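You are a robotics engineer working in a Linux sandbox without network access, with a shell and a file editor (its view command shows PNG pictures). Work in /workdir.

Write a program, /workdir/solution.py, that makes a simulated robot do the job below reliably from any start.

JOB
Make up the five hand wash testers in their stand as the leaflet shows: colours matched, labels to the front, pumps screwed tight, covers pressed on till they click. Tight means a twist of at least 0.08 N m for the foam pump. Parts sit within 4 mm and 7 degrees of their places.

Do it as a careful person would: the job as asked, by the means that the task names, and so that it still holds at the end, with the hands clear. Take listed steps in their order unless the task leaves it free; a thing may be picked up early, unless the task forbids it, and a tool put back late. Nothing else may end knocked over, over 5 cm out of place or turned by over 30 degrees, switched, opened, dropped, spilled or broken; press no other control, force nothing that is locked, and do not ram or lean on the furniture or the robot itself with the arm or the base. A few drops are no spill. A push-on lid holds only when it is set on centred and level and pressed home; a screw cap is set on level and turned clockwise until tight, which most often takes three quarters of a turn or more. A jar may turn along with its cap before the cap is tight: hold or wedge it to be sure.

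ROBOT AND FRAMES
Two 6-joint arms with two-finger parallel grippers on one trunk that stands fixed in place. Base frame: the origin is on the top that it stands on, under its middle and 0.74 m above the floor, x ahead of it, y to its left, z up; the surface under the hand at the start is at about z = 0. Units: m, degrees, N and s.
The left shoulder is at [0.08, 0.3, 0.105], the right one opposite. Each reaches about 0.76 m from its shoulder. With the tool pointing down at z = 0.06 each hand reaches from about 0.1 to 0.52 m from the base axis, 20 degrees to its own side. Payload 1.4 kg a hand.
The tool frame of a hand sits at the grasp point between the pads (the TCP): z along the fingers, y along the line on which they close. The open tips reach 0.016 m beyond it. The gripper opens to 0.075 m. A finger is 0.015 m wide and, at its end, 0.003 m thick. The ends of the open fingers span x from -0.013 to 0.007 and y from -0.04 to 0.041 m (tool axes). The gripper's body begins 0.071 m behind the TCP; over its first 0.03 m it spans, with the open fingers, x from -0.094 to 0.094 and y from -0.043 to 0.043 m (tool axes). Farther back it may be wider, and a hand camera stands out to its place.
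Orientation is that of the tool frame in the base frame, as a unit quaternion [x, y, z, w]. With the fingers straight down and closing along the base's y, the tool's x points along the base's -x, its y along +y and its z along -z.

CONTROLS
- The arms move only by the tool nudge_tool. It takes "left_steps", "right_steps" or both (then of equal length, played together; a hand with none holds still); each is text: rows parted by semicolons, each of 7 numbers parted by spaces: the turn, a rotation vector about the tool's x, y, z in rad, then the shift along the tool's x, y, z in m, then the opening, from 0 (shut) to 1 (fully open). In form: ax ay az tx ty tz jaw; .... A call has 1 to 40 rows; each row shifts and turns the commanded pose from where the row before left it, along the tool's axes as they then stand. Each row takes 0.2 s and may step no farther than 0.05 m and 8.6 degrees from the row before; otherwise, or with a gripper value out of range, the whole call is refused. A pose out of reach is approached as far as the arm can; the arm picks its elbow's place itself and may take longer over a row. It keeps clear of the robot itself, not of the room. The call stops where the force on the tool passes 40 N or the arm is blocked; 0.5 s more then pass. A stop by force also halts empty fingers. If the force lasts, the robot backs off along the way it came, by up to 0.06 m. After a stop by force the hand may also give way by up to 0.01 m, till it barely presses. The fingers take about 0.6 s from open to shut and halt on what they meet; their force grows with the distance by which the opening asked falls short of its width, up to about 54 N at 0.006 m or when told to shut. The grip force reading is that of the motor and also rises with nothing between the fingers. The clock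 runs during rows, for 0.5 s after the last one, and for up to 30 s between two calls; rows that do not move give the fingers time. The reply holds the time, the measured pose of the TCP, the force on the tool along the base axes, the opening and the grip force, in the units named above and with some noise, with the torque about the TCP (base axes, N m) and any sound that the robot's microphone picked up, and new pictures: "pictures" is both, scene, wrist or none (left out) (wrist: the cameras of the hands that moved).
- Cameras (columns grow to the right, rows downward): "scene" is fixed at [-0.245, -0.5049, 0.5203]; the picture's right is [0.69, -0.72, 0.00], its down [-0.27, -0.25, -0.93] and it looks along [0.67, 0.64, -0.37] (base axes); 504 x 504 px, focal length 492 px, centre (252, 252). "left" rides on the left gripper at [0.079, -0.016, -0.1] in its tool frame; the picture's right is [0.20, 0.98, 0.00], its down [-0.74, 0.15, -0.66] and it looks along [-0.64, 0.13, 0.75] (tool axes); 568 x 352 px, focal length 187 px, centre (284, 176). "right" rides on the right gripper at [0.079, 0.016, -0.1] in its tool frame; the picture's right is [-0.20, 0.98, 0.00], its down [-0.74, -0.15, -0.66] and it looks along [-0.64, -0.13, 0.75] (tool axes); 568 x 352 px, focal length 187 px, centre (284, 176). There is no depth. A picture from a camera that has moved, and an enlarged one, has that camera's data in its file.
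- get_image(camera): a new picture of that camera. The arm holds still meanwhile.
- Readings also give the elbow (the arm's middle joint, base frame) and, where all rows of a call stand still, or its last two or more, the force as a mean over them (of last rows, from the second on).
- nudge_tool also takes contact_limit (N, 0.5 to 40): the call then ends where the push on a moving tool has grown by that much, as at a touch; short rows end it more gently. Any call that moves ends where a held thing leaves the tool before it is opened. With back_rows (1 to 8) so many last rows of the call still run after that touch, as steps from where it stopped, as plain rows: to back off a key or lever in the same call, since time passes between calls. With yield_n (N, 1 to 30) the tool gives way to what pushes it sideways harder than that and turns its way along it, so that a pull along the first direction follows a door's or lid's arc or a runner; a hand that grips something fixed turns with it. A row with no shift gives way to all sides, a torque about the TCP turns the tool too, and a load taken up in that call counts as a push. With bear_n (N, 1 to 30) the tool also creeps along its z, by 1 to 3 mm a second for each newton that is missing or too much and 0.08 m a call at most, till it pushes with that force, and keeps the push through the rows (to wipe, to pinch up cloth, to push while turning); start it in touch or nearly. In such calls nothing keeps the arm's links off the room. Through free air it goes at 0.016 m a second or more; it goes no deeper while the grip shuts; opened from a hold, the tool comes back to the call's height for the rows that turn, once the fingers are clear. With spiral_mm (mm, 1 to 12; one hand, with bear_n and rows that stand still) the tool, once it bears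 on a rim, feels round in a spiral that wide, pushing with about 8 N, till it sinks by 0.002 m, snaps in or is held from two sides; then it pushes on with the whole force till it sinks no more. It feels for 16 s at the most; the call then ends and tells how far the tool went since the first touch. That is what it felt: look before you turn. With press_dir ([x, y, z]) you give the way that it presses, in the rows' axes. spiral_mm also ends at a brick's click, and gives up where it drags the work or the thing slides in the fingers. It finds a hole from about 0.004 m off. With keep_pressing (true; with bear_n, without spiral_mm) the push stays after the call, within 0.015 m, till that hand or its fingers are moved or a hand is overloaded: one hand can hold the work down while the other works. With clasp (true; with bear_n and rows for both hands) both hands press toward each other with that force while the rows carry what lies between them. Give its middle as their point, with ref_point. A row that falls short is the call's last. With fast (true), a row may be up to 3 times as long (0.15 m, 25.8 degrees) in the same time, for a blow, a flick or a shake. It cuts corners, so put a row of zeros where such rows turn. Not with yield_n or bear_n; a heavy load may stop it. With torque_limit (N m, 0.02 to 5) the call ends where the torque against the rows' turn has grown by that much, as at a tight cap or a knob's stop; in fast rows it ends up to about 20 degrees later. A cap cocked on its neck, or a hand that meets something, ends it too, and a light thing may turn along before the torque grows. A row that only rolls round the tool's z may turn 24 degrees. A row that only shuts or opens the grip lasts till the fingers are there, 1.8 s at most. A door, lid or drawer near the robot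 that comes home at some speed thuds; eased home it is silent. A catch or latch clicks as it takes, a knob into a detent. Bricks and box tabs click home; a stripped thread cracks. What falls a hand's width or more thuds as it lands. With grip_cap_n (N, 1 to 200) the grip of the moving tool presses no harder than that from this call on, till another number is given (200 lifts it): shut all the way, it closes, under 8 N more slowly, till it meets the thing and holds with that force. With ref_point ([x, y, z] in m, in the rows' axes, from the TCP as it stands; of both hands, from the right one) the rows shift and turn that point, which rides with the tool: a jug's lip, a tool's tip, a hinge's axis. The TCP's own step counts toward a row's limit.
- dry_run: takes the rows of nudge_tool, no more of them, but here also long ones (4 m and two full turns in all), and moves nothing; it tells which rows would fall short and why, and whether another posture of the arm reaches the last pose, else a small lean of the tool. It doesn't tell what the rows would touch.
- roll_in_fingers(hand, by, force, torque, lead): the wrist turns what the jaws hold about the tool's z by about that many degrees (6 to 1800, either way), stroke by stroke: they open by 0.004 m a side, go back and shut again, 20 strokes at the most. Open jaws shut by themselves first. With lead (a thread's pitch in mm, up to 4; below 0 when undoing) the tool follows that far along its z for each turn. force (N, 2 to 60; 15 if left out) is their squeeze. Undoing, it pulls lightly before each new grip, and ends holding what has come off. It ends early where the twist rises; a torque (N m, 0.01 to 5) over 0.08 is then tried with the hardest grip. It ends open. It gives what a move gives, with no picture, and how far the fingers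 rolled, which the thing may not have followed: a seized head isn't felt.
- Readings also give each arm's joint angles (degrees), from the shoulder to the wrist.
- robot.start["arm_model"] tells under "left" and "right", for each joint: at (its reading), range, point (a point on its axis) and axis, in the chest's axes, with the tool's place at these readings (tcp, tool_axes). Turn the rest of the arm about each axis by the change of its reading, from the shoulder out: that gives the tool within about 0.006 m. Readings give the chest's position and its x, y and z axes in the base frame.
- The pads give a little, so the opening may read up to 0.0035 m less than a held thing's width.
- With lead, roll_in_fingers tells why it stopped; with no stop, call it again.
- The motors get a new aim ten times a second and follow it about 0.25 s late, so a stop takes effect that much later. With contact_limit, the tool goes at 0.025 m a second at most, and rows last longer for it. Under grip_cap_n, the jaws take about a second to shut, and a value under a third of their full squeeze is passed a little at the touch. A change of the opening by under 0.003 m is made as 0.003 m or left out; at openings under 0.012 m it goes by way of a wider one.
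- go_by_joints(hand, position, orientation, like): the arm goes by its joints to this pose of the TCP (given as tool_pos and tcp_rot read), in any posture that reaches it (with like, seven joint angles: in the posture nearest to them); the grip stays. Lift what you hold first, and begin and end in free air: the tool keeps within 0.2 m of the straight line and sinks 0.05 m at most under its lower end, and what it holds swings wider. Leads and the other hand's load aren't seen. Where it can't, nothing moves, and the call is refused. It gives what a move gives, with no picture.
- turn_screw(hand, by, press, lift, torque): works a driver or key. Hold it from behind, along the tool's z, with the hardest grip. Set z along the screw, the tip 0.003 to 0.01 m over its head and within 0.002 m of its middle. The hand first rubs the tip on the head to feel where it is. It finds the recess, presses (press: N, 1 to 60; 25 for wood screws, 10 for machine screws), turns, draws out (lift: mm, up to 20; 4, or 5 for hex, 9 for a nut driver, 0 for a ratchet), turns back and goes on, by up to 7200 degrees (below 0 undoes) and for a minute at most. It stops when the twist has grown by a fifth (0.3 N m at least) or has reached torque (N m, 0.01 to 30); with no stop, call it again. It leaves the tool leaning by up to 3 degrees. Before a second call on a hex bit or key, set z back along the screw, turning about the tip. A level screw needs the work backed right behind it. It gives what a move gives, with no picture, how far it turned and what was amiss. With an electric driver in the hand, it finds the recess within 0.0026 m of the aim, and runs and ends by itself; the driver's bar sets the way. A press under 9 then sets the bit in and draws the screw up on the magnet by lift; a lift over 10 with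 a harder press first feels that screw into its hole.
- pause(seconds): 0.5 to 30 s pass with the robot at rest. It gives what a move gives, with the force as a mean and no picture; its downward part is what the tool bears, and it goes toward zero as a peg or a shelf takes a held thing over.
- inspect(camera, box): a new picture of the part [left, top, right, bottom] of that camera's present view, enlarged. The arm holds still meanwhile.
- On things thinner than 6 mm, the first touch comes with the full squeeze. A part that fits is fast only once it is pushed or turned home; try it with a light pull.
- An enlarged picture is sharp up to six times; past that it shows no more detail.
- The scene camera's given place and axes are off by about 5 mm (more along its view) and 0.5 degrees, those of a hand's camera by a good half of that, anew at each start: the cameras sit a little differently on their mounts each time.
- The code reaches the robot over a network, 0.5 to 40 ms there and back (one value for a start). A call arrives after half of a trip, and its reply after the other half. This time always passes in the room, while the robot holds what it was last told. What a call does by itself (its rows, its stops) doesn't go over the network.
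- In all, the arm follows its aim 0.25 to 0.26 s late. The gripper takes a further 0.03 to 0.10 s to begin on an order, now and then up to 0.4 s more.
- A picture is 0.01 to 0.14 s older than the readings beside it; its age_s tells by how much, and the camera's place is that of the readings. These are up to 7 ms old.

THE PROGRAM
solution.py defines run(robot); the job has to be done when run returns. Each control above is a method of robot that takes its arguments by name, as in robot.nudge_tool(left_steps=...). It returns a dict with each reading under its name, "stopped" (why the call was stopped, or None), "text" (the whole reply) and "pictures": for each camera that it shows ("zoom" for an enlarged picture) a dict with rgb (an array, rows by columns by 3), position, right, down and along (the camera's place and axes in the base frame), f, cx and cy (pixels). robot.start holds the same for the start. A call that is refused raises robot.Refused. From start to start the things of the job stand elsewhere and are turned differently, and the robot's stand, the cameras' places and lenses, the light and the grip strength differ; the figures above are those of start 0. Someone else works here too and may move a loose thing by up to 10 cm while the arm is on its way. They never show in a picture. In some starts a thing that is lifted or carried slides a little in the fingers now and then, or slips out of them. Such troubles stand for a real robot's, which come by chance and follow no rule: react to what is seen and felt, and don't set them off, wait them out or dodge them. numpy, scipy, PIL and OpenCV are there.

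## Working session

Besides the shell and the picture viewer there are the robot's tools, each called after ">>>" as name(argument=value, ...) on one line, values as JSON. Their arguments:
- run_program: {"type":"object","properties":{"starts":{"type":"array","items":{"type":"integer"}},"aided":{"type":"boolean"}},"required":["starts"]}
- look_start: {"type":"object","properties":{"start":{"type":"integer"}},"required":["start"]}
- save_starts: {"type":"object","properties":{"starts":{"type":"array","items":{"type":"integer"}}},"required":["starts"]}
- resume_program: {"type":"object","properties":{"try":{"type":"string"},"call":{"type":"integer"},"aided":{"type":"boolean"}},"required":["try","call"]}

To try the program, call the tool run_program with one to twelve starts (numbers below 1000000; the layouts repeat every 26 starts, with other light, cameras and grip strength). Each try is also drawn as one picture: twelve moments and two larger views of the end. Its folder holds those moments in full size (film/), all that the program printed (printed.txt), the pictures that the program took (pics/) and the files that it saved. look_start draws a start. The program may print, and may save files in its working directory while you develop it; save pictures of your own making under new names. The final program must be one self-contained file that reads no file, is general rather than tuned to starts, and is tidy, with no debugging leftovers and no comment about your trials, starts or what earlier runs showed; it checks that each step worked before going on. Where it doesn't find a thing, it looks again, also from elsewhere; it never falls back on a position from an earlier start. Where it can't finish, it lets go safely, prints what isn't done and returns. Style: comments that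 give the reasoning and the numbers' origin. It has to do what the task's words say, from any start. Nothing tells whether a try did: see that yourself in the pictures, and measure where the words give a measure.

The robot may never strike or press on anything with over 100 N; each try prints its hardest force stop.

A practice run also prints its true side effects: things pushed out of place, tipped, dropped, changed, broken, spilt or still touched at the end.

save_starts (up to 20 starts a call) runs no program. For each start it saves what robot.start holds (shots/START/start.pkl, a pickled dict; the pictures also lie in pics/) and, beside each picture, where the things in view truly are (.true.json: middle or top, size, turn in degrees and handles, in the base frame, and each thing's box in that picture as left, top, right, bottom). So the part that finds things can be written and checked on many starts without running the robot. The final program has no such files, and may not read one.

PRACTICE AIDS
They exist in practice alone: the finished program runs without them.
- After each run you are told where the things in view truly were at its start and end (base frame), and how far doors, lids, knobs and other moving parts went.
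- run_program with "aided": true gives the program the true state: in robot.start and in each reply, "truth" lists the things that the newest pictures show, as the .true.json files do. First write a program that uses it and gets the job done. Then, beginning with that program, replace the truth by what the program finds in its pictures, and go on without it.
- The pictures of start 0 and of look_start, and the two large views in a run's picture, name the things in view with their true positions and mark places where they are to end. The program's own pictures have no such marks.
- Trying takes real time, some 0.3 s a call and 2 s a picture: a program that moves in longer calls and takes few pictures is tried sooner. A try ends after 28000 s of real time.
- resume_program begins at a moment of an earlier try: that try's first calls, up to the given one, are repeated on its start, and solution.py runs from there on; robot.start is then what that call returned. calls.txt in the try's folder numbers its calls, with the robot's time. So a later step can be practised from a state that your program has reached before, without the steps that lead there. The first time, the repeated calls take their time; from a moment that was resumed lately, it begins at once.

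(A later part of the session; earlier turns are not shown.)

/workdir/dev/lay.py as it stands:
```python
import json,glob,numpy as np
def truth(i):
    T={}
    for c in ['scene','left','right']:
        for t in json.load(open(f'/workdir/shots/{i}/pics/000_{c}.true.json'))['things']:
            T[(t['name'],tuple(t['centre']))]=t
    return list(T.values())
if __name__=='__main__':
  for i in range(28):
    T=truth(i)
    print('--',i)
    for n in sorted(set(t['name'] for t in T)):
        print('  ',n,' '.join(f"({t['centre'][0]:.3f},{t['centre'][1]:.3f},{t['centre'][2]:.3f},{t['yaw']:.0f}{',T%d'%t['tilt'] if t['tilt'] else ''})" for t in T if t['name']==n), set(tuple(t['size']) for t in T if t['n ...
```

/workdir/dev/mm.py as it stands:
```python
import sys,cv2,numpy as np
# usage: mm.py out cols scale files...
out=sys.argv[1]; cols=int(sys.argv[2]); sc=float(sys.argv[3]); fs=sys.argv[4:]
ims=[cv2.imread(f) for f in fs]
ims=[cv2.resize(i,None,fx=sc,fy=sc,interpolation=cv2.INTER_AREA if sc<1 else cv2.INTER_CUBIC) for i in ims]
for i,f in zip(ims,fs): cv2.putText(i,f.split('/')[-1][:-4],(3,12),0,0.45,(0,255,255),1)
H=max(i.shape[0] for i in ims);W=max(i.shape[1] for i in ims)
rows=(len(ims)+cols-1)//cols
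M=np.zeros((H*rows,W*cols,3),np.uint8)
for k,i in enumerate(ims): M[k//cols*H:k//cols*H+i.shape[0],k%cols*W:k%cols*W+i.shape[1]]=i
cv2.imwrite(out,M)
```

>>> run_program(starts=[5], aided=true)

```text
start 5: the program ran to its end; ended at 53 s after 57 calls; force stops 0; side effects: none; picture: runs/005_start5/film.png
truly, at the start (base frame, m): tester stand middle [0.221, 0.167, 0.017], turned -82.0 degrees; tester bottle middle [0.322, 0.031, 0.044], turned -83.0 degrees; tester bottle middle [0.408, 0.476, 0.044], turned 136.0 degrees; tester bottle middle [0.422, 0.212, 0.044], turned 159.0 degrees; tester bottle middle [0.39, 0.401, 0.044], turned 122.0 degrees; tester bottle middle [0.258, 0.41, 0.044], turned 110.0 degrees; foam pump middle [0.408, 0.051, 0.065], turned -90.0 degrees; pump cover middle [0.393, 0.309, 0.017], turned 66.0 degrees; foam pump middle [0.407, -0.169, 0.022], turned -126.0 degrees; pump cover middle [0.357, 0.24, 0.017], turned 78.0 degrees; foam pump middle [0.408, 0.101, 0.065], turned 10.0 degrees; pump cover middle [0.333, 0.332, 0.017], turned 72.0 degrees; foam pump middle [0.409, 0.001, 0.065], turned 60.0 degrees; pump cover middle [0.341, 0.182, 0.017], turned 56.0 degrees; foam pump middle [0.409, -0.049, 0.065], turned 110.0 degrees; pump cover middle [0.322, 0.495, 0.017], turned -103.0 degrees
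truly, at the end (base frame, m): tester stand middle [0.221, 0.167, 0.017], turned -82.0 degrees; tester bottle middle [0.322, 0.031, 0.044], turned -83.0 degrees; tester bottle middle [0.408, 0.476, 0.044], turned 136.0 degrees; tester bottle middle [0.422, 0.212, 0.044], turned 159.0 degrees; tester bottle middle [0.39, 0.401, 0.044], turned 122.0 degrees; tester bottle middle [0.258, 0.41, 0.044], turned 110.0 degrees; foam pump middle [0.408, 0.051, 0.065], turned -90.0 degrees; pump cover middle [0.393, 0.309, 0.017], turned 66.0 degrees; foam pump middle [0.407, -0.169, 0.022], turned -126.0 degrees; pump cover middle [0.357, 0.24, 0.017], turned 78.0 degrees; foam pump middle [0.408, 0.101, 0.065], turned 10.0 degrees; pump cover middle [0.333, 0.332, 0.017], turned 72.0 degrees; foam pump middle [0.409, 0.001, 0.065], turned 60.0 degrees; pump cover middle [0.341, 0.182, 0.017], turned 56.0 degrees; foam pump middle [0.409, -0.049, 0.065], turned 110.0 degrees; pump cover middle [0.322, 0.495, 0.017], turned -103.0 degrees
21.8 [0.3974, 0.301, 0.1552] [ 0.     3.128 -0.016] [-2.2, 1.1, -0.7] [0.01, -0.01, -0.04] [-0.4, 24.9, 0.0, 67.0, 87.3, 89.4, -0.4] None
[0, -0.002, 0] 22.6 [0.3973, 0.299, 0.1553] [ 0.     3.13  -0.016] [-2.2, 0.1, -1.5] [-0.02, -0.06, -0.03] [-0.1, 24.9, 0.0, 67.0, 87.3, 89.4, -0.2] None
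[0, -0.002, 0] 23.3 [0.3974, 0.2973, 0.1553] [ 0.     3.128 -0.016] [-2.2, 0.5, -0.8] [0.0, -0.01, -0.05] [0.2, 24.9, 0.0, 67.0, 87.3, 89.4, 0.1] None
[0, 0, 0.002] 24.1 [0.3974, 0.2973, 0.155] [ 0.     3.13  -0.016] [-3.1, -0.5, -0.9] [0.01, -0.04, -0.01] [0.2, 24.9, 0.0, 67.1, 87.3, 89.4, 0.1] None
[0, 0, 0.002] 24.9 [0.3967, 0.2968, 0.1537] [ 3.000e-03  3.134e+00 -1.600e-02] [0.6, 0.7, 1.0] [-0.01, 0.02, -0.06] [0.2, 24.9, 0.0, 67.4, 87.1, 89.4, 0.2] None
[0, 0, 0.002] 25.6 [0.3953, 0.2966, 0.151] [ 0.     3.14  -0.016] [0.9, 0.5, 1.1] [0.01, 0.05, -0.01] [0.2, 24.9, 0.0, 68.2, 86.9, 89.4, 0.2] None
[0, 0, 0.002] 26.4 [0.3959, 0.2968, 0.1496] [ 3.00e-03  3.14e+00 -1.60e-02] [1.0, 0.8, 1.5] [0.0, 0.04, -0.03] [0.2, 24.9, 0.0, 68.4, 86.5, 89.4, 0.2] None
[0, 0, 0.002] 27.1 [0.3957, 0.2968, 0.1464] [ 3.000e-03  3.142e+00 -1.600e-02] [2.3, 1.2, 1.4] [0.03, 0.08, -0.07] [0.2, 24.9, 0.0, 69.3, 85.9, 89.4, 0.2] None
[0, 0, 0.002] 27.8 [0.3958, 0.2965, 0.1442] [-3.00e-03 -3.14e+00  1.60e-02] [2.2, -0.3, 1.5] [0.02, 0.03, -0.04] [0.2, 24.9, 0.0, 69.7, 85.4, 89.4, 0.2] None
[0, 0, -0.002] 28.6 [0.3954, 0.2962, 0.1444] [-0.    -3.14   0.016] [-0.9, 0.8, -0.1] [-0.01, 0.03, -0.02] [0.3, 24.9, 0.0, 69.7, 85.5, 89.4, 0.3] None
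[0, 0, -0.002] 29.3 [0.3953, 0.2961, 0.1445] [-0.    -3.138  0.016] [-0.3, 0.7, -2.0] [-0.01, -0.03, -0.04] [0.3, 24.9, 0.0, 69.7, 85.6, 89.4, 0.3] None
[0, 0, -0.002] 30.1 [0.3967, 0.2962, 0.1462] [ 0.     3.138 -0.016] [-3.1, 0.7, -2.0] [0.0, -0.03, -0.05] [0.3, 24.9, 0.0, 69.2, 85.7, 89.4, 0.3] None
[0, 0, -0.002] 30.8 [0.3972, 0.2961, 0.1489] [ 0.     3.134 -0.016] [-2.8, 0.1, -1.2] [0.03, -0.06, -0.02] [0.3, 24.9, 0.0, 68.5, 86.1, 89.4, 0.3] None
[0, 0, -0.002] 31.5 [0.398, 0.2965, 0.1517] [ 0.     3.13  -0.016] [-2.9, 0.3, -1.5] [-0.01, -0.06, -0.02] [0.3, 24.9, 0.0, 67.8, 86.6, 89.4, 0.3] None
[0, 0, -0.002] 32.3 [0.3977, 0.296, 0.1543] [ 3.000e-03  3.128e+00 -1.600e-02] [-3.2, 0.5, -1.6] [0.02, -0.04, -0.03] [0.3, 25.0, 0.0, 67.2, 87.1, 89.4, 0.3] None
real 19.03121542930603
pause 52.8 [0.3986, 0.2955, 0.1548] [ 3.000e-03  3.126e+00 -1.600e-02] [-2.4, -0.2, -1.1] [0.0, -0.06, -0.04] [0.4, 25.0, 0.0, 67.0, 87.1, 89.4, 0.3] None
real 10.09003734588623
```

```bash
cd /workdir; d=$(ls -d runs/*|tail -1); cat $d/printed.txt; ls $d/pics | grep -c zoom.png;  python3 dev/mm.py dev/m.png 4 0.9 $(ls $d/pics/*zoom.png | sed -n 1,14p)
```

```text
real 5.257866621017456
start 0.0 [0.398, 0.2944, 0.1157] [ 3.000e-03 -3.138e+00  1.600e-02] [-0.9, -0.1, 0.1] [0.02, -0.02, 0.03] [0.6, 25.0, 0.0, 76.2, 79.2, 89.4, 0.7] None
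zero 1.3 [0.3981, 0.2941, 0.1157] [ 3.000e-03 -3.138e+00  1.600e-02] [-0.3, -0.3, 0.2] [0.0, 0.0, -0.02] [0.6, 25.0, 0.0, 76.2, 79.1, 89.4, 0.7] None
zero 2.0 [0.3981, 0.2941, 0.1157] [ 3.000e-03 -3.138e+00  1.600e-02] [0.0, -0.4, -1.1] [0.0, -0.04, -0.02] [0.6, 25.0, 0.0, 76.2, 79.1, 89.4, 0.7] None
zero 2.7 [0.3981, 0.2941, 0.1157] [ 3.000e-03 -3.138e+00  1.600e-02] [-1.0, -1.1, -0.3] [-0.01, 0.03, -0.03] [0.6, 25.0, 0.0, 76.2, 79.1, 89.4, 0.7] None
time: 2.7
left_tool_pos: [0.3981, 0.2941, 0.1157]
left_tcp_rot: [-0.001, 1.0, -0.005, -0.002]
left_contact_force: [-1.0, -1.1, -0.3]
left_mean force: [-0.06, 0.11, 0.27]
left_ft_torque: [-0.01, 0.03, -0.03]
left_width: 0.0749
left_grip_force: 0.1
left_joint angles: [0.6, 25.0, 0.0, 76.2, 79.1, 89.4, 0.7]
left_elbow: [0.1921, 0.2991, 0.344]
right_tool_pos: [0.398, -0.2947, 0.1209]
right_tcp_rot: [0.001, 1.0, 0.004, -0.011]
right_contact_force: [-0.1, 0.2, -0.6]
right_mean force: [0.14, -0.46, 0.06]
right_ft_torque: [0.01, 0.02, -0.01]
right_width: 0.0749
right_grip_force: 0.0
right_joint angles: [0.5, 26.0, 0.0, 73.7, 81.6, 89.4, 0.6]
right_elbow: [0.1958, -0.2992, 0.3418]
left joints allow a turn about the tool's z of: [120.0, -120.0]
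chest position: [0.0, 0.0001, 0.1053]
chest axes: [[1.0, 0.0, 0.0], [0.0, 1.0, 0.0], [0.0, 0.0, 1.0]]
up60 3.7 [0.3979, 0.2947, 0.1546] [-0.006  3.13  -0.016] [-0.2, -0.4, 0.1] [0.01, -0.05, 0.02] [0.5, 25.2, 0.0, 66.8, 87.3, 89.4, 0.7] None
zero 4.4 [0.3978, 0.2945, 0.1546] [-0.006  3.132 -0.016] [-3.5, 0.4, -1.5] [0.01, -0.06, 0.02] [0.5, 25.2, 0.0, 66.8, 87.3, 89.4, 0.7] None
zero 5.2 [0.3978, 0.2946, 0.1546] [-0.006  3.132 -0.016] [-3.4, 0.8, -3.1] [-0.01, -0.03, 0.01] [0.5, 25.2, 0.0, 66.8, 87.3, 89.4, 0.7] None
[0.002, 0, 0] 5.9 [0.398, 0.2944, 0.1547] [-0.006  3.13  -0.016] [0.7, -1.0, -0.1] [0.02, -0.02, -0.03] [0.5, 25.2, 0.0, 66.8, 87.3, 89.4, 0.7] None
[0.002, 0, 0] 6.8 [0.3951, 0.294, 0.1513] [-0.    -3.14   0.016] [6.5, 0.3, 2.5] [-0.03, 0.05, 0.02] [0.6, 25.1, 0.0, 67.8, 87.2, 89.4, 0.7] None
[0.002, 0, 0] 7.6 [0.3922, 0.2948, 0.1498] [ 0.006 -3.13   0.016] [4.8, -0.2, 2.0] [-0.02, 0.04, 0.0] [0.5, 24.9, 0.0, 68.6, 87.2, 89.4, 0.7] None
[0.002, 0, 0] 8.3 [0.3904, 0.2941, 0.1504] [ 3.00e-03 -3.13e+00  1.60e-02] [5.5, 0.0, 2.1] [-0.06, 0.02, 0.03] [0.7, 24.5, 0.0, 69.0, 87.2, 89.4, 0.7] None
[0.002, 0, 0] 9.1 [0.3875, 0.2947, 0.1512] [ 0.006 -3.128  0.016] [6.5, 0.0, 2.0] [-0.02, 0.07, 0.04] [0.5, 23.8, 0.0, 69.9, 87.1, 89.4, 0.7] None
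[0.002, 0, 0] 9.8 [0.3848, 0.2942, 0.1506] [ 3.000e-03 -3.122e+00  1.600e-02] [4.9, -0.1, 2.7] [0.01, 0.06, -0.01] [0.6, 23.4, 0.0, 70.6, 87.1, 89.4, 0.7] None
[-0.002, 0, 0] 10.5 [0.3847, 0.2944, 0.1505] [ 3.00e-03 -3.12e+00  1.60e-02] [0.9, -0.7, 0.2] [-0.01, 0.06, -0.02] [0.6, 23.4, 0.0, 70.6, 87.2, 89.4, 0.7] None
[-0.002, 0, 0] 11.3 [0.3857, 0.2946, 0.1521] [ 3.000e-03 -3.128e+00  1.600e-02] [-0.9, 0.9, -1.1] [0.0, -0.03, 0.03] [0.5, 23.5, 0.0, 70.2, 87.2, 89.4, 0.7] None
[-0.002, 0, 0] 12.0 [0.3873, 0.2945, 0.1533] [ 3.000e-03 -3.134e+00  1.600e-02] [-3.6, 0.6, -1.1] [0.0, 0.01, 0.04] [0.6, 23.5, 0.0, 69.8, 87.2, 89.4, 0.7] None
[-0.002, 0, 0] 12.8 [0.3907, 0.2949, 0.1556] [-3.000e-03  3.138e+00 -1.600e-02] [-5.4, -0.3, -3.1] [0.01, -0.03, 0.02] [0.5, 23.7, 0.0, 68.7, 87.3, 89.4, 0.7] None
[-0.002, 0, 0] 13.5 [0.3926, 0.2947, 0.1549] [-3.000e-03  3.136e+00 -1.600e-02] [-3.0, -1.2, -1.7] [0.01, -0.06, 0.0] [0.5, 24.1, 0.0, 68.3, 87.2, 89.4, 0.7] None
[-0.002, 0, 0] 14.2 [0.3953, 0.2945, 0.1553] [-3.000e-03  3.132e+00 -1.600e-02] [-4.5, -1.3, -1.0] [0.0, -0.03, 0.02] [0.5, 24.5, 0.0, 67.5, 87.3, 89.4, 0.7] None
[0, 0.002, 0] 15.0 [0.3955, 0.2949, 0.1552] [-0.006  3.13  -0.016] [-4.0, -0.4, -1.8] [0.0, -0.05, 0.0] [0.5, 24.6, 0.0, 67.5, 87.2, 89.4, 0.7] None
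[0, 0.002, 0] 15.7 [0.3962, 0.2971, 0.1553] [-0.009  3.13  -0.016] [-2.1, 0.1, -0.7] [0.0, 0.03, 0.01] [0.1, 24.7, 0.0, 67.4, 87.2, 89.4, 0.4] None
[0, 0.002, 0] 16.6 [0.3968, 0.2986, 0.1553] [-0.009  3.126 -0.016] [0.4, -0.9, 1.4] [0.0, -0.02, 0.04] [-0.1, 24.7, 0.0, 67.3, 87.2, 89.4, 0.2] None
[0, 0.002, 0] 17.4 [0.3964, 0.3007, 0.1551] [-0.009  3.13  -0.016] [-3.2, 0.8, -2.0] [0.0, -0.07, 0.04] [-0.4, 24.8, 0.0, 67.3, 87.3, 89.4, -0.1] None
[0, 0.002, 0] 18.1 [0.3969, 0.3026, 0.1551] [-0.009  3.13  -0.016] [-2.5, -0.7, -1.2] [-0.03, -0.01, 0.0] [-0.7, 24.8, 0.0, 67.2, 87.2, 89.4, -0.4] None
[0, 0.002, 0] 18.9 [0.3968, 0.3043, 0.1552] [-0.009  3.13  -0.016] [-2.1, -0.3, -1.4] [0.03, -0.02, 0.04] [-0.9, 24.8, 0.0, 67.2, 87.3, 89.4, -0.6] None
[0, -0.002, 0] 19.6 [0.3972, 0.3035, 0.1552] [-0.009  3.128 -0.016] [-2.3, -0.1, -1.2] [-0.02, -0.03, 0.01] [-0.8, 24.9, 0.0, 67.1, 87.3, 89.4, -0.5] None
[0, -0.002, 0] 20.3 [0.3973, 0.3029, 0.1551] [-0.006  3.13  -0.016] [-2.9, -0.4, -2.0] [0.01, -0.05, 0.02] [-0.7, 24.9, 0.0, 67.1, 87.3, 89.4, -0.5] None
[0, -0.002, 0] 21.1 [0.3973, 0.3022, 0.1554] [-3.000e-03  3.128e+00 -1.600e-02] [-1.1, 0.8, -0.5] [-0.01, -0.02, -0.02] [-0.6, 24.9, 0.0, 67.0, 87.3, 89.4, -0.5] None
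[0, -0.002, 0] 21.8 [0.3974, 0.301, 0.1552] [ 0.     3.128 -0.016] [-2.2, 1.1, -0.7] [0.01, -0.01, -0.04] [-0.4, 24.9, 0.0, 67.0, 87.3, 89.4, -0.4] None
[0, -0.002, 0] 22.6 [0.3973, 0.299, 0.1553] [ 0.     3.13  -0.016] [-2.2, 0.1, -1.5] [-0.02, -0.06, -0.03] [-0.1, 24.9, 0.0, 67.0, 87.3, 89.4, -0.2] None
[0, -0.002, 0] 23.3 [0.3974, 0.2973, 0.1553] [ 0.     3.128 -0.016] [-2.2, 0.5, -0.8] [0.0, -0.01, -0.05] [0.2, 24.9, 0.0, 67.0, 87.3, 89.4, 0.1] None
[0, 0, 0.002] 24.1 [0.3974, 0.2973, 0.155] [ 0.     3.13  -0.016] [-3.1, -0.5, -0.9] [0.01, -0.04, -0.01] [0.2, 24.9, 0.0, 67.1, 87.3, 89.4, 0.1] None
[0, 0, 0.002] 24.9 [0.3967, 0.2968, 0.1537] [ 3.000e-03  3.134e+00 -1.600e-02] [0.6, 0.7, 1.0] [-0.01, 0.02, -0.06] [0.2, 24.9, 0.0, 67.4, 87.1, 89.4, 0.2] None
[0, 0, 0.002] 25.6 [0.3953, 0.2966, 0.151] [ 0.     3.14  -0.016] [0.9, 0.5, 1.1] [0.01, 0.05, -0.01] [0.2, 24.9, 0.0, 68.2, 86.9, 89.4, 0.2] None
[0, 0, 0.002] 26.4 [0.3959, 0.2968, 0.1496] [ 3.00e-03  3.14e+00 -1.60e-02] [1.0, 0.8, 1.5] [0.0, 0.04, -0.03] [0.2, 24.9, 0.0, 68.4, 86.5, 89.4, 0.2] None
[0, 0, 0.002] 27.1 [0.3957, 0.2968, 0.1464] [ 3.000e-03  3.142e+00 -1.600e-02] [2.3, 1.2, 1.4] [0.03, 0.08, -0.07] [0.2, 24.9, 0.0, 69.3, 85.9, 89.4, 0.2] None
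[0, 0, 0.002] 27.8 [0.3958, 0.2965, 0.1442] [-3.00e-03 -3.14e+00  1.60e-02] [2.2, -0.3, 1.5] [0.02, 0.03, -0.04] [0.2, 24.9, 0.0, 69.7, 85.4, 89.4, 0.2] None
[0, 0, -0.002] 28.6 [0.3954, 0.2962, 0.1444] [-0.    -3.14   0.016] [-0.9, 0.8, -0.1] [-0.01, 0.03, -0.02] [0.3, 24.9, 0.0, 69.7, 85.5, 89.4, 0.3] None
[0, 0, -0.002] 29.3 [0.3953, 0.2961, 0.1445] [-0.    -3.138  0.016] [-0.3, 0.7, -2.0] [-0.01, -0.03, -0.04] [0.3, 24.9, 0.0, 69.7, 85.6, 89.4, 0.3] None
[0, 0, -0.002] 30.1 [0.3967, 0.2962, 0.1462] [ 0.     3.138 -0.016] [-3.1, 0.7, -2.0] [0.0, -0.03, -0.05] [0.3, 24.9, 0.0, 69.2, 85.7, 89.4, 0.3] None
[0, 0, -0.002] 30.8 [0.3972, 0.2961, 0.1489] [ 0.     3.134 -0.016] [-2.8, 0.1, -1.2] [0.03, -0.06, -0.02] [0.3, 24.9, 0.0, 68.5, 86.1, 89.4, 0.3] None
[0, 0, -0.002] 31.5 [0.398, 0.2965, 0.1517] [ 0.     3.13  -0.016] [-2.9, 0.3, -1.5] [-0.01, -0.06, -0.02] [0.3, 24.9, 0.0, 67.8, 86.6, 89.4, 0.3] None
[0, 0, -0.002] 32.3 [0.3977, 0.296, 0.1543] [ 3.000e-03  3.128e+00 -1.600e-02] [-3.2, 0.5, -1.6] [0.02, -0.04, -0.03] [0.3, 25.0, 0.0, 67.2, 87.1, 89.4, 0.3] None
real 19.03121542930603
pause 52.8 [0.3986, 0.2955, 0.1548] [ 3.000e-03  3.126e+00 -1.600e-02] [-2.4, -0.2, -1.1] [0.0, -0.06, -0.04] [0.4, 25.0, 0.0, 67.0, 87.1, 89.4, 0.3] None
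real 10.09003734588623
14
```

View /workdir/dev/m.png

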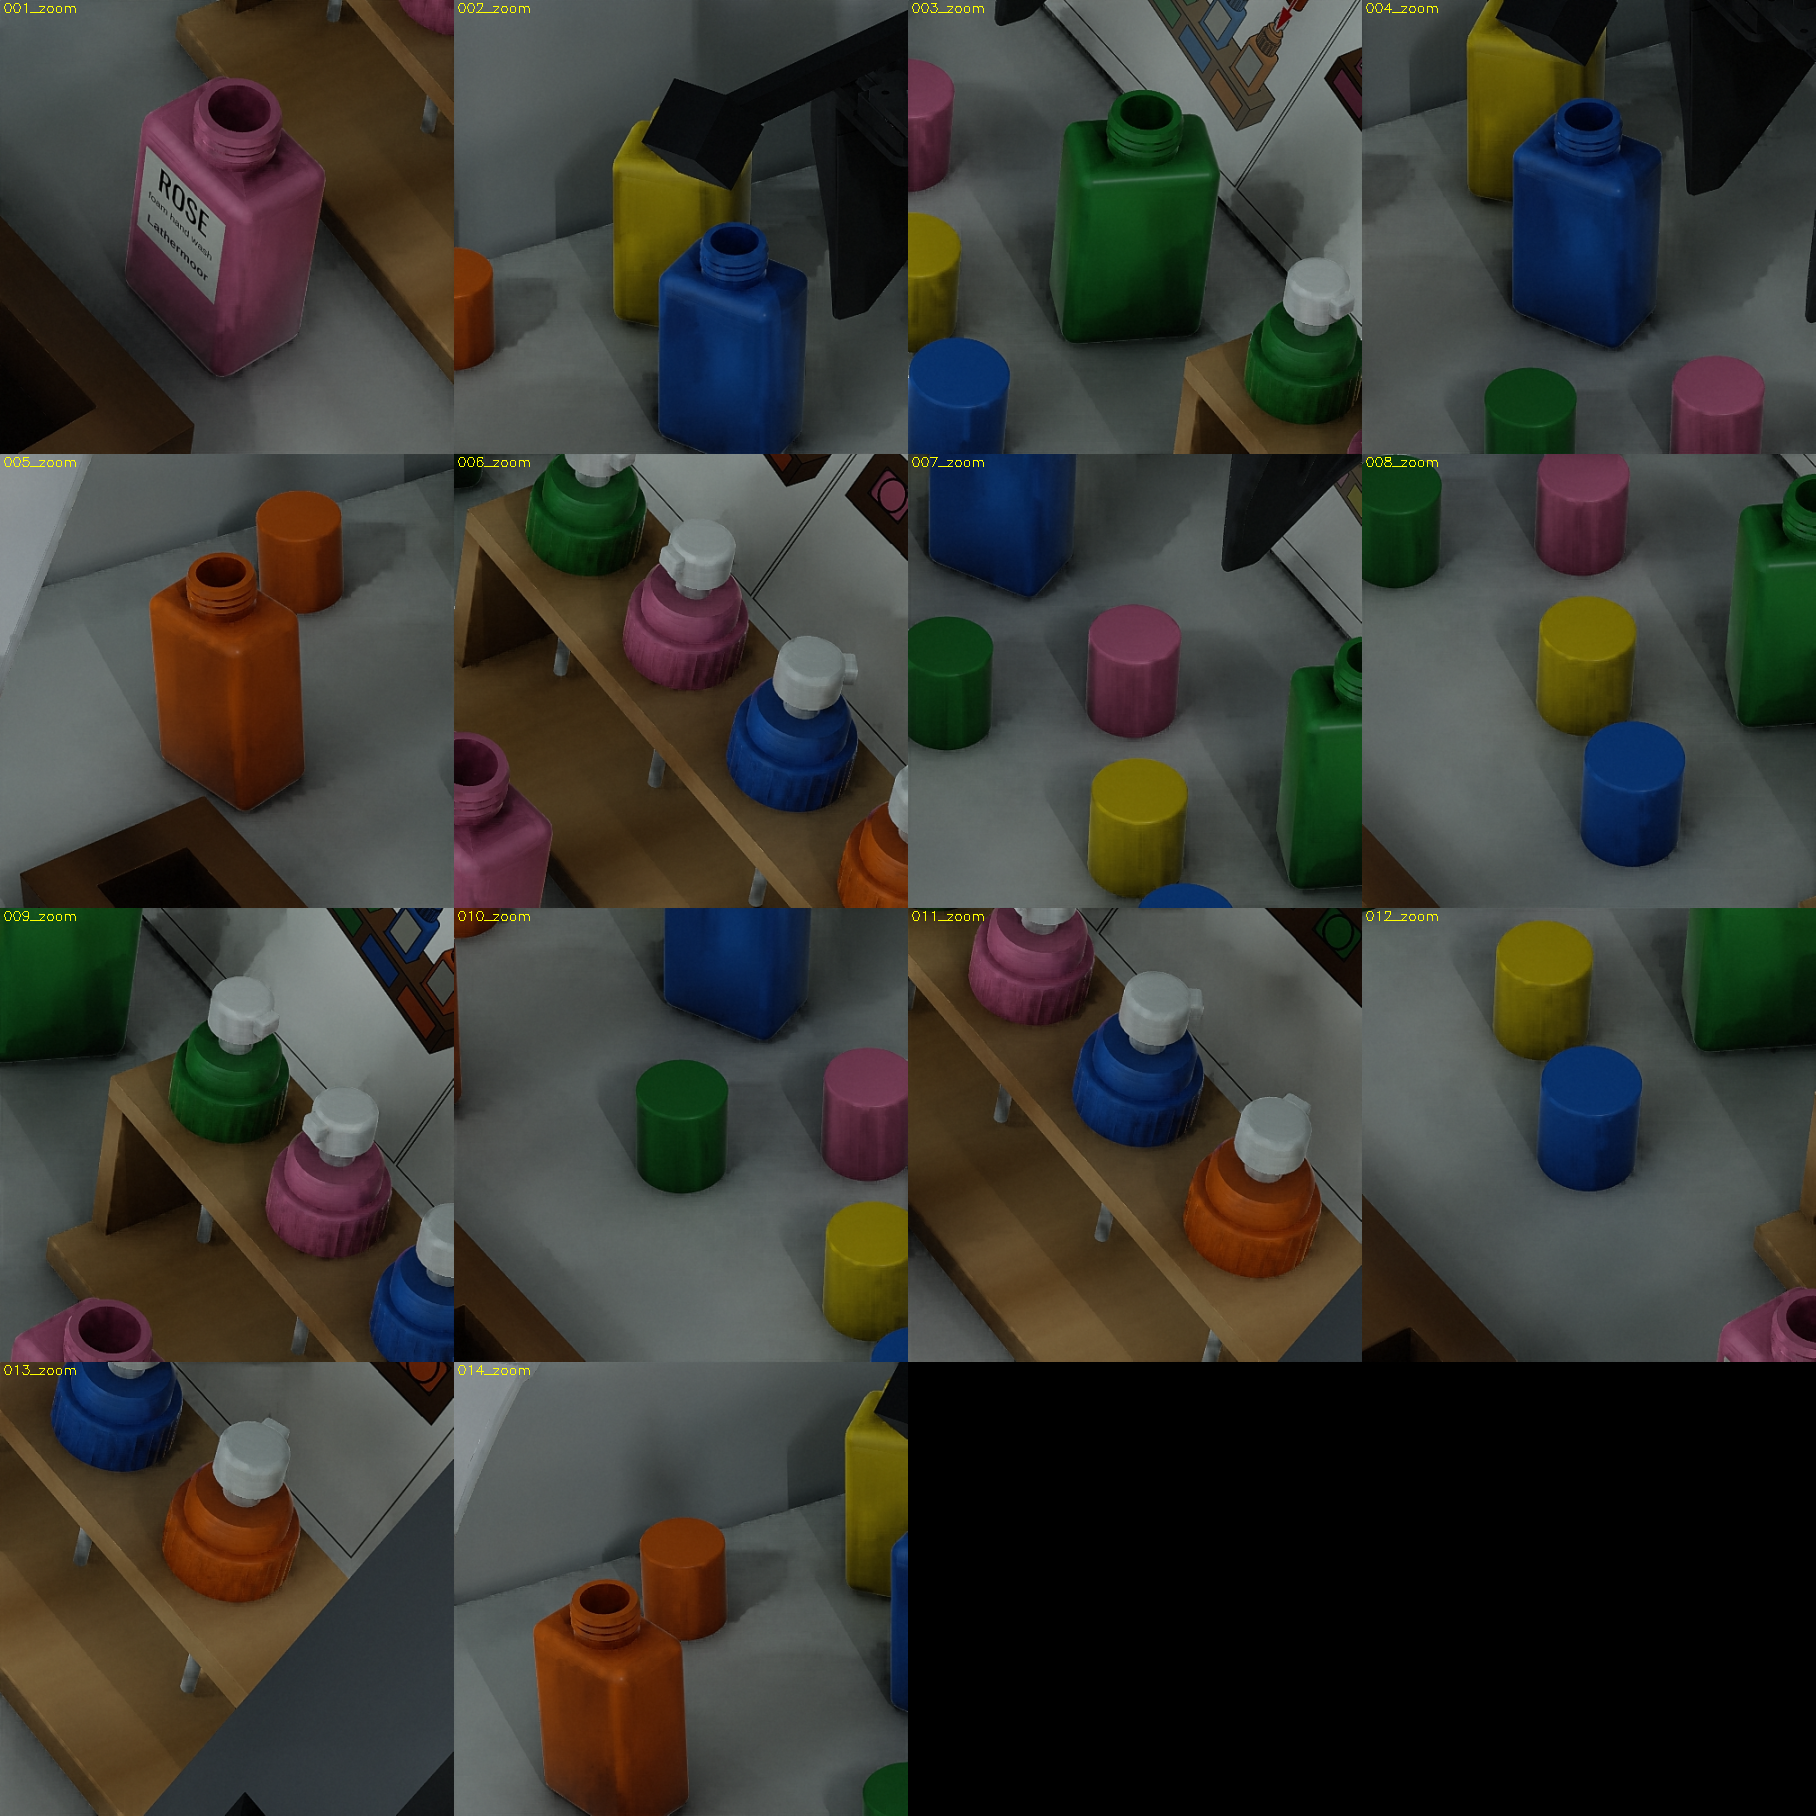

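```bash
cd /workdir; cat > dev/kin.py <<'E'
import pickle,numpy as np
from scipy.spatial.transform import Rotation as Rot
class Kin:
    def __init__(s,m,chest):
        k=[0,1,3,4,5,6]
        s.at=np.radians(np.array(m['at'])[k]); s.rng=np.radians(np.array(m['range'])[k])
        s.pt=np.array(m['point'])[k]+chest; ax=np.array(m['axis'])[k]; s.ax=ax/np.linalg.norm(ax,axis=1)[:,None]
        s.p0=np.array(m['tcp'])+chest; s.R0=Rot.from_matrix(np.array(m['tool_axes']).T).as_matrix()
    def fk(s,q):
        R=np.eye(3);t=np.zeros(3);A=[];P=[]
        for i in range(6):
            A.append(R@s.ax[i]);P.append(R@s.pt[i]+t)
            Ri=Rot.from_rotvec(s.ax[i]*(q[i]-s.at[i])).as_matrix()
            t=t+R@(s.pt[i]-Ri@s.pt[i]);R=R@Ri
        p=R@s.p0+t;A=np.array(A);P=np.array(P)
        return p,R@s.R0,np.vstack([np.cross(A,p-P).T,A.T]),P
    def ik(s,p,R,q=None):
        q=s.at.copy() if q is None else q.copy()
        for _ in range(60):
            pp,RR,J,_=s.fk(q); e=np.r_[p-pp,Rot.from_matrix(R@RR.T).as_rotvec()]
            if np.abs(e).max()<1e-5: break
            d=np.linalg.solve(J.T@J+1e-5*np.eye(6),J.T@e); q=q+d*min(1,0.4/np.abs(d).max())
        return q,np.abs(e).max()
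if __name__=='__main__':
    s=pickle.load(open('/workdir/shots/0/start.pkl','rb'))
    K=Kin(s['arm_model']['left'],np.array(s['chest position']))
    for tilt in (0,10,20,30,45):
      print('tilt',tilt)
      for r in np.arange(0.08,0.62,0.04):
        R=Rot.from_euler('y',-tilt,degrees=True).as_matrix()@np.diag([-1,1,-1.])
        ok=[]
        for z in np.arange(0,0.4,0.005):
            q,e=K.ik(np.array([0.06+r,0.3,z]),R)
            if e<1e-3 and (q>K.rng[:,0]).all() and (q<K.rng[:,1]).all(): ok.append(z)
        print(' r%.2f:%s'%(r,'%.3f-%.3f'%(ok[0],ok[-1]) if ok else '-'),end='')
      print()
E
python3 dev/kin.py
```

```text
tilt 0
 r0.08:0.000-0.135 r0.12:0.000-0.155 r0.16:0.000-0.170 r0.20:0.000-0.175 r0.24:0.000-0.175 r0.28:0.000-0.170 r0.32:0.000-0.160 r0.36:0.000-0.140 r0.40:0.000-0.110 r0.44:0.000-0.065 r0.48:- r0.52:- r0.56:- r0.60:-
tilt 10
 r0.08:0.000-0.150 r0.12:0.000-0.180 r0.16:0.000-0.200 r0.20:0.000-0.210 r0.24:0.000-0.215 r0.28:0.000-0.215 r0.32:0.000-0.205 r0.36:0.000-0.195 r0.40:0.000-0.170 r0.44:0.000-0.140 r0.48:0.000-0.085 r0.52:- r0.56:- r0.60:-
tilt 20
 r0.08:0.000-0.170 r0.12:0.000-0.210 r0.16:0.000-0.230 r0.20:0.000-0.250 r0.24:0.000-0.255 r0.28:0.000-0.260 r0.32:0.000-0.255 r0.36:0.000-0.245 r0.40:0.000-0.225 r0.44:0.000-0.200 r0.48:0.000-0.160 r0.52:0.000-0.100 r0.56:- r0.60:-
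tilt 30
 r0.08:0.000-0.200 r0.12:0.000-0.240 r0.16:0.000-0.270 r0.20:0.000-0.290 r0.24:0.000-0.300 r0.28:0.000-0.305 r0.32:0.000-0.305 r0.36:0.000-0.295 r0.40:0.000-0.280 r0.44:0.000-0.260 r0.48:0.000-0.225 r0.52:0.000-0.175 r0.56:0.000-0.110 r0.60:0.000-0.010
tilt 45
 r0.08:0.085-0.265 r0.12:0.030-0.310 r0.16:0.000-0.340 r0.20:0.000-0.360 r0.24:0.000-0.370 r0.28:0.000-0.375 r0.32:0.000-0.375 r0.36:0.000-0.370 r0.40:0.000-0.355 r0.44:0.000-0.335 r0.48:0.000-0.305 r0.52:0.000-0.270 r0.56:0.000-0.230 r0.60:0.000-0.170
```

```bash
cd /workdir
cat > dev/x0.py <<'E'
import numpy as np, pickle, time
from scipy.spatial.transform import Rotation as Rot
class Kin:
    def __init__(s,m,chest):
        k=[0,1,3,4,5,6]
        s.at=np.radians(np.array(m['at'])[k]); s.rng=np.radians(np.array(m['range'])[k])
        s.pt=np.array(m['point'])[k]+chest; ax=np.array(m['axis'])[k]; s.ax=ax/np.linalg.norm(ax,axis=1)[:,None]
        s.p0=np.array(m['tcp'])+chest; s.R0=Rot.from_matrix(np.array(m['tool_axes']).T).as_matrix()
    def fk(s,q):
        R=np.eye(3);t=np.zeros(3);A=[];P=[]
        for i in range(6):
            A.append(R@s.ax[i]);P.append(R@s.pt[i]+t)
            Ri=Rot.from_rotvec(s.ax[i]*(q[i]-s.at[i])).as_matrix()
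            t=t+R@(s.pt[i]-Ri@s.pt[i]);R=R@Ri
        p=R@s.p0+t;A=np.array(A);P=np.array(P)
        return p,R@s.R0,np.vstack([np.cross(A,p-P).T,A.T]),P
    def ik(s,p,R,q=None):
        q=s.at.copy() if q is None else q.copy()
        for _ in range(60):
            pp,RR,J,_=s.fk(q); e=np.r_[p-pp,Rot.from_matrix(R@RR.T).as_rotvec()]
            if np.abs(e).max()<1e-5: break
            d=np.linalg.solve(J.T@J+1e-5*np.eye(6),J.T@e); q=q+d*min(1,0.4/np.abs(d).max())
        return q,np.abs(e).max()<1e-3 and (q>s.rng[:,0]+.03).all() and (q<s.rng[:,1]-.03).all()
def proj(p,X):
    d=np.array(X)-p['position']; z=d@p['along']
    return p['cx']+p['f']*(d@p['right'])/z, p['cy']+p['f']*(d@p['down'])/z
def toolR(az,tilt,roll=0):
    return (Rot.from_euler('z',az,degrees=True)*Rot.from_euler('y',-tilt,degrees=True)).as_matrix()@np.diag([-1,1,-1.])@Rot.from_euler('z',roll,degrees=True).as_matrix()
class Arm:
    def __init__(s,robot,h):
        s.r=robot;s.h=h;st=robot.start
        s.K=Kin(st['arm_model'][h],np.array(st['chest position'])); s.last=st
        s.p=np.array(st[h+'_tool_pos']);s.R=Rot.from_quat(st[h+'_tcp_rot']).as_matrix(); s.jaw=1
    def q(s): return np.radians(np.array(s.last[s.h+'_joint angles'])[[0,1,3,4,5,6]])
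    def meas(s): return np.array(s.last[s.h+'_tool_pos']),Rot.from_quat(s.last[s.h+'_tcp_rot']).as_matrix()
    def play(s,poses,**kw):
        rows=[]
        for p,R in poses:
            rows.append(' '.join('%.5f'%v for v in np.r_[Rot.from_matrix(s.R.T@R).as_rotvec(),s.R.T@(p-s.p),s.jaw])); s.p,s.R=p,R
        kw.setdefault('pictures','none')
        for i in range(0,len(rows),40):
            s.last=s.r.nudge_tool(**{s.h+'_steps':';'.join(rows[i:i+40])},**kw)
        return s.last
    def line(s,p,R=None,step=0.04,extra=0,**kw):
        R=s.R if R is None else R; p=np.array(p,float)
        w=Rot.from_matrix(R@s.R.T).as_rotvec(); n=max(1,int(np.ceil(max(np.linalg.norm(p-s.p)/step,np.linalg.norm(w)/0.14))))
        return s.play([(s.p+(p-s.p)*k/n,Rot.from_rotvec(w*k/n).as_matrix()@s.R) for k in range(1,n+1)]+[(p,R)]*extra,**kw)
    def joints(s,p,R,**kw):
        q0,_=s.K.ik(s.p,s.R,s.q()); q1,ok=s.K.ik(np.array(p),R,q0)
        if not ok: return None
        n=1
        while True:
            P=[s.K.fk(q0+(q1-q0)*k/n)[:2] for k in range(n+1)]
            if all(np.linalg.norm(a[0]-b[0])<0.045 and Rot.from_matrix(a[1]@b[1].T).magnitude()<0.14 for a,b in zip(P,P[1:])): break
            n+=1
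        return s.play(P[1:],**kw)
E
cat dev/x0.py > solution.py; cat >> solution.py <<'E'
def run(robot):
    s=robot.start; sc=s['pictures']['scene']; log=[]
    st=[t for t in s['truth'] if t['name']=='tester stand'][0]
    rng=np.random.default_rng(1)
    A={h:Arm(robot,h) for h in ('left','right')}
    for h,sg in (('left',1),('right',-1)):
        A[h].line(A[h].p+[0,0,0.03]); A[h].joints([0.36,0.33*sg,0.26],toolR(0,30))
    r=robot.get_image(camera='scene'); log.append(('scene',None,None,r))
    for dy in (-.13,0,.13):
        u,v=proj(sc,np.array(st['centre'])+[0,dy,0]); log.append(('scene',None,None,robot.inspect(camera='scene',box=[int(u-60),int(v-60),int(u+60),int(v+60)])))
    for h,sg in (('left',1),('right',-1)):
        a=A[h]; n=0
        while n<22:
            p=np.array([st['centre'][0]+rng.uniform(-0.04,0.12),np.clip(st['centre'][1]+sg*rng.uniform(-0.08,0.22),-.3,.35),rng.uniform(0.15,0.22)])
            az=np.degrees(np.arctan2(p[1]-0.3*sg,p[0]-0.06))
            R=toolR(az+rng.uniform(-25,25),rng.uniform(0,35),rng.uniform(-70,70))
            cam=p+R@[0.079,0,-0.1]; al=R@[-.64,0,.75]; d=np.array(st['centre'])-cam
            if d@al/np.linalg.norm(d)<0.85: continue
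            r=a.joints(p,R,pictures='wrist')
            if r is None: continue
            n+=1; log.append((h,a.p,a.R,r))
            if n%4==0:
                u,v=proj(sc,p+R@[0,0,-.07]); robot.inspect(camera='scene',box=[int(u-90),int(v-90),int(u+90),int(v+90)])
        a.joints([0.36,0.33*sg,0.26],toolR(0,30))
    pickle.dump((s,log),open('log.pkl','wb'))
E
```

```text
(no output)
```

>>> run_program(starts=[6,9,3], aided=true)

```text
start 6: the program ran to its end; ended at 101 s after 64 calls; force stops 0; side effects: none; picture: runs/006_start6/film.png
truly, at the start (base frame, m): tester stand middle [0.234, 0.054, 0.017], turned -83.0 degrees; tester bottle middle [0.217, 0.361, 0.044], turned -32.0 degrees; tester bottle middle [0.318, 0.417, 0.044], turned 29.0 degrees; tester bottle middle [0.498, -0.235, 0.044], turned 16.0 degrees; tester bottle middle [0.424, 0.187, 0.044], turned 158.0 degrees; tester bottle middle [0.455, 0.349, 0.044], turned 171.0 degrees; foam pump middle [0.4, -0.055, 0.065], turned -90.0 degrees; pump cover middle [0.437, 0.12, 0.017], turned 119.0 degrees; foam pump middle [0.382, -0.286, 0.022], turned -133.0 degrees; pump cover middle [0.331, 0.139, 0.017], turned 107.0 degrees; foam pump middle [0.4, -0.005, 0.065], turned 10.0 degrees; pump cover middle [0.445, 0.263, 0.017], turned 86.0 degrees; foam pump middle [0.4, -0.105, 0.065], turned 60.0 degrees; pump cover middle [0.341, 0.068, 0.017], turned 82.0 degrees; foam pump middle [0.4, -0.155, 0.065], turned 110.0 degrees; pump cover middle [0.32, 0.338, 0.017], turned 71.0 degrees
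truly, at the end (base frame, m): tester stand middle [0.234, 0.054, 0.017], turned -83.0 degrees; tester bottle middle [0.217, 0.361, 0.044], turned -32.0 degrees; tester bottle middle [0.318, 0.417, 0.044], turned 29.0 degrees; tester bottle middle [0.498, -0.235, 0.044], turned 16.0 degrees; tester bottle middle [0.424, 0.187, 0.044], turned 158.0 degrees; tester bottle middle [0.455, 0.349, 0.044], turned 171.0 degrees; foam pump middle [0.4, -0.055, 0.065], turned -90.0 degrees; pump cover middle [0.437, 0.12, 0.017], turned 119.0 degrees; foam pump middle [0.382, -0.286, 0.022], turned -133.0 degrees; pump cover middle [0.331, 0.139, 0.017], turned 107.0 degrees; foam pump middle [0.4, -0.005, 0.065], turned 10.0 degrees; pump cover middle [0.445, 0.263, 0.017], turned 86.0 degrees; foam pump middle [0.4, -0.105, 0.065], turned 60.0 degrees; pump cover middle [0.341, 0.068, 0.017], turned 82.0 degrees; foam pump middle [0.4, -0.155, 0.065], turned 110.0 degrees; pump cover middle [0.32, 0.338, 0.017], turned 71.0 degrees

start 9: the program ran to its end; ended at 103 s after 64 calls; force stops 0; side effects: none; picture: runs/006_start9/film.png
truly, at the start (base frame, m): tester stand middle [0.153, 0.031, 0.017], turned -95.0 degrees; tester bottle middle [0.362, 0.189, 0.044], turned -78.0 degrees; tester bottle middle [0.368, 0.378, 0.044], turned 106.0 degrees; tester bottle middle [0.259, -0.016, 0.044], turned 34.0 degrees; tester bottle middle [0.524, 0.372, 0.044], turned -10.0 degrees; tester bottle middle [0.171, 0.326, 0.044], turned -73.0 degrees; foam pump middle [0.357, -0.062, 0.065], turned -91.0 degrees; pump cover middle [0.257, 0.233, 0.017], turned 110.0 degrees; foam pump middle [0.363, -0.254, 0.022], turned 138.0 degrees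; pump cover middle [0.264, 0.153, 0.017], turned 111.0 degrees; foam pump middle [0.358, -0.012, 0.065], turned 9.0 degrees; pump cover middle [0.354, 0.275, 0.017], turned 91.0 degrees; foam pump middle [0.356, -0.112, 0.065], turned 59.0 degrees; pump cover middle [0.252, 0.092, 0.017], turned 76.0 degrees; foam pump middle [0.355, -0.162, 0.065], turned 109.0 degrees; pump cover middle [0.3, 0.37, 0.017], turned 82.0 degrees
truly, at the end (base frame, m): tester stand middle [0.153, 0.031, 0.017], turned -95.0 degrees; tester bottle middle [0.362, 0.189, 0.044], turned -78.0 degrees; tester bottle middle [0.368, 0.378, 0.044], turned 106.0 degrees; tester bottle middle [0.259, -0.016, 0.044], turned 34.0 degrees; tester bottle middle [0.524, 0.372, 0.044], turned -10.0 degrees; tester bottle middle [0.171, 0.326, 0.044], turned -73.0 degrees; foam pump middle [0.357, -0.062, 0.065], turned -91.0 degrees; pump cover middle [0.257, 0.233, 0.017], turned 110.0 degrees; foam pump middle [0.363, -0.254, 0.022], turned 138.0 degrees; pump cover middle [0.264, 0.153, 0.017], turned 111.0 degrees; foam pump middle [0.358, -0.012, 0.065], turned 9.0 degrees; pump cover middle [0.354, 0.275, 0.017], turned 91.0 degrees; foam pump middle [0.356, -0.112, 0.065], turned 59.0 degrees; pump cover middle [0.252, 0.092, 0.017], turned 76.0 degrees; foam pump middle [0.355, -0.162, 0.065], turned 109.0 degrees; pump cover middle [0.3, 0.37, 0.017], turned 82.0 degrees

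start 3: the program ran to its end; ended at 105 s after 64 calls; force stops 0; side effects: none; picture: runs/006_start3/film.png
truly, at the start (base frame, m): tester stand middle [0.196, 0.067, 0.017], turned -90.0 degrees; tester bottle middle [0.361, 0.172, 0.044], turned -175.0 degrees; tester bottle middle [0.366, 0.368, 0.044], turned 177.0 degrees; tester bottle middle [0.222, -0.221, 0.044], turned -145.0 degrees; tester bottle middle [0.48, 0.376, 0.044], turned -154.0 degrees; tester bottle middle [0.352, 0.299, 0.044], turned 166.0 degrees; foam pump middle [0.364, -0.059, 0.065], turned -95.0 degrees; pump cover middle [0.339, 0.227, 0.017], turned 108.0 degrees; foam pump middle [0.352, -0.208, 0.065], turned -44.0 degrees; pump cover middle [0.317, 0.121, 0.017], turned 86.0 degrees; foam pump middle [0.368, -0.009, 0.065], turned 5.0 degrees; pump cover middle [0.27, 0.272, 0.017], turned 85.0 degrees; foam pump middle [0.36, -0.109, 0.065], turned 55.0 degrees; pump cover middle [0.273, -0.012, 0.017], turned 125.0 degrees; foam pump middle [0.356, -0.159, 0.065], turned 105.0 degrees; pump cover middle [0.286, 0.333, 0.017], turned 76.0 degrees
truly, at the end (base frame, m): tester stand middle [0.196, 0.067, 0.017], turned -90.0 degrees; tester bottle middle [0.361, 0.172, 0.044], turned -175.0 degrees; tester bottle middle [0.366, 0.368, 0.044], turned 177.0 degrees; tester bottle middle [0.222, -0.221, 0.044], turned -145.0 degrees; tester bottle middle [0.48, 0.376, 0.044], turned -154.0 degrees; tester bottle middle [0.352, 0.299, 0.044], turned 166.0 degrees; foam pump middle [0.364, -0.059, 0.065], turned -95.0 degrees; pump cover middle [0.339, 0.227, 0.017], turned 108.0 degrees; foam pump middle [0.352, -0.208, 0.065], turned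 -44.0 degrees; pump cover middle [0.317, 0.121, 0.017], turned 86.0 degrees; foam pump middle [0.368, -0.009, 0.065], turned 5.0 degrees; pump cover middle [0.27, 0.272, 0.017], turned 85.0 degrees; foam pump middle [0.36, -0.109, 0.065], turned 55.0 degrees; pump cover middle [0.273, -0.012, 0.017], turned 125.0 degrees; foam pump middle [0.356, -0.159, 0.065], turned 105.0 degrees; pump cover middle [0.286, 0.333, 0.017], turned 76.0 degrees
```

```bash
cd /workdir; ls runs; ls runs/*start9
```

```text
002_start1
004_start6
005_start5
006_start3
006_start6
006_start9
calls.txt
film
film.png
log.pkl
pics
printed.txt
solution.py
```

```bash
cd /workdir; d=runs/006_start3; python3 dev/mm.py dev/m.png 4 0.75 $(ls $d/pics/*zoom.png | sed -n 4,11p);  python3 dev/mm.py dev/m2.png 2 1 $(ls $d/pics/*left.png | sed -n 3,6p)
```

```text
(no output)
```

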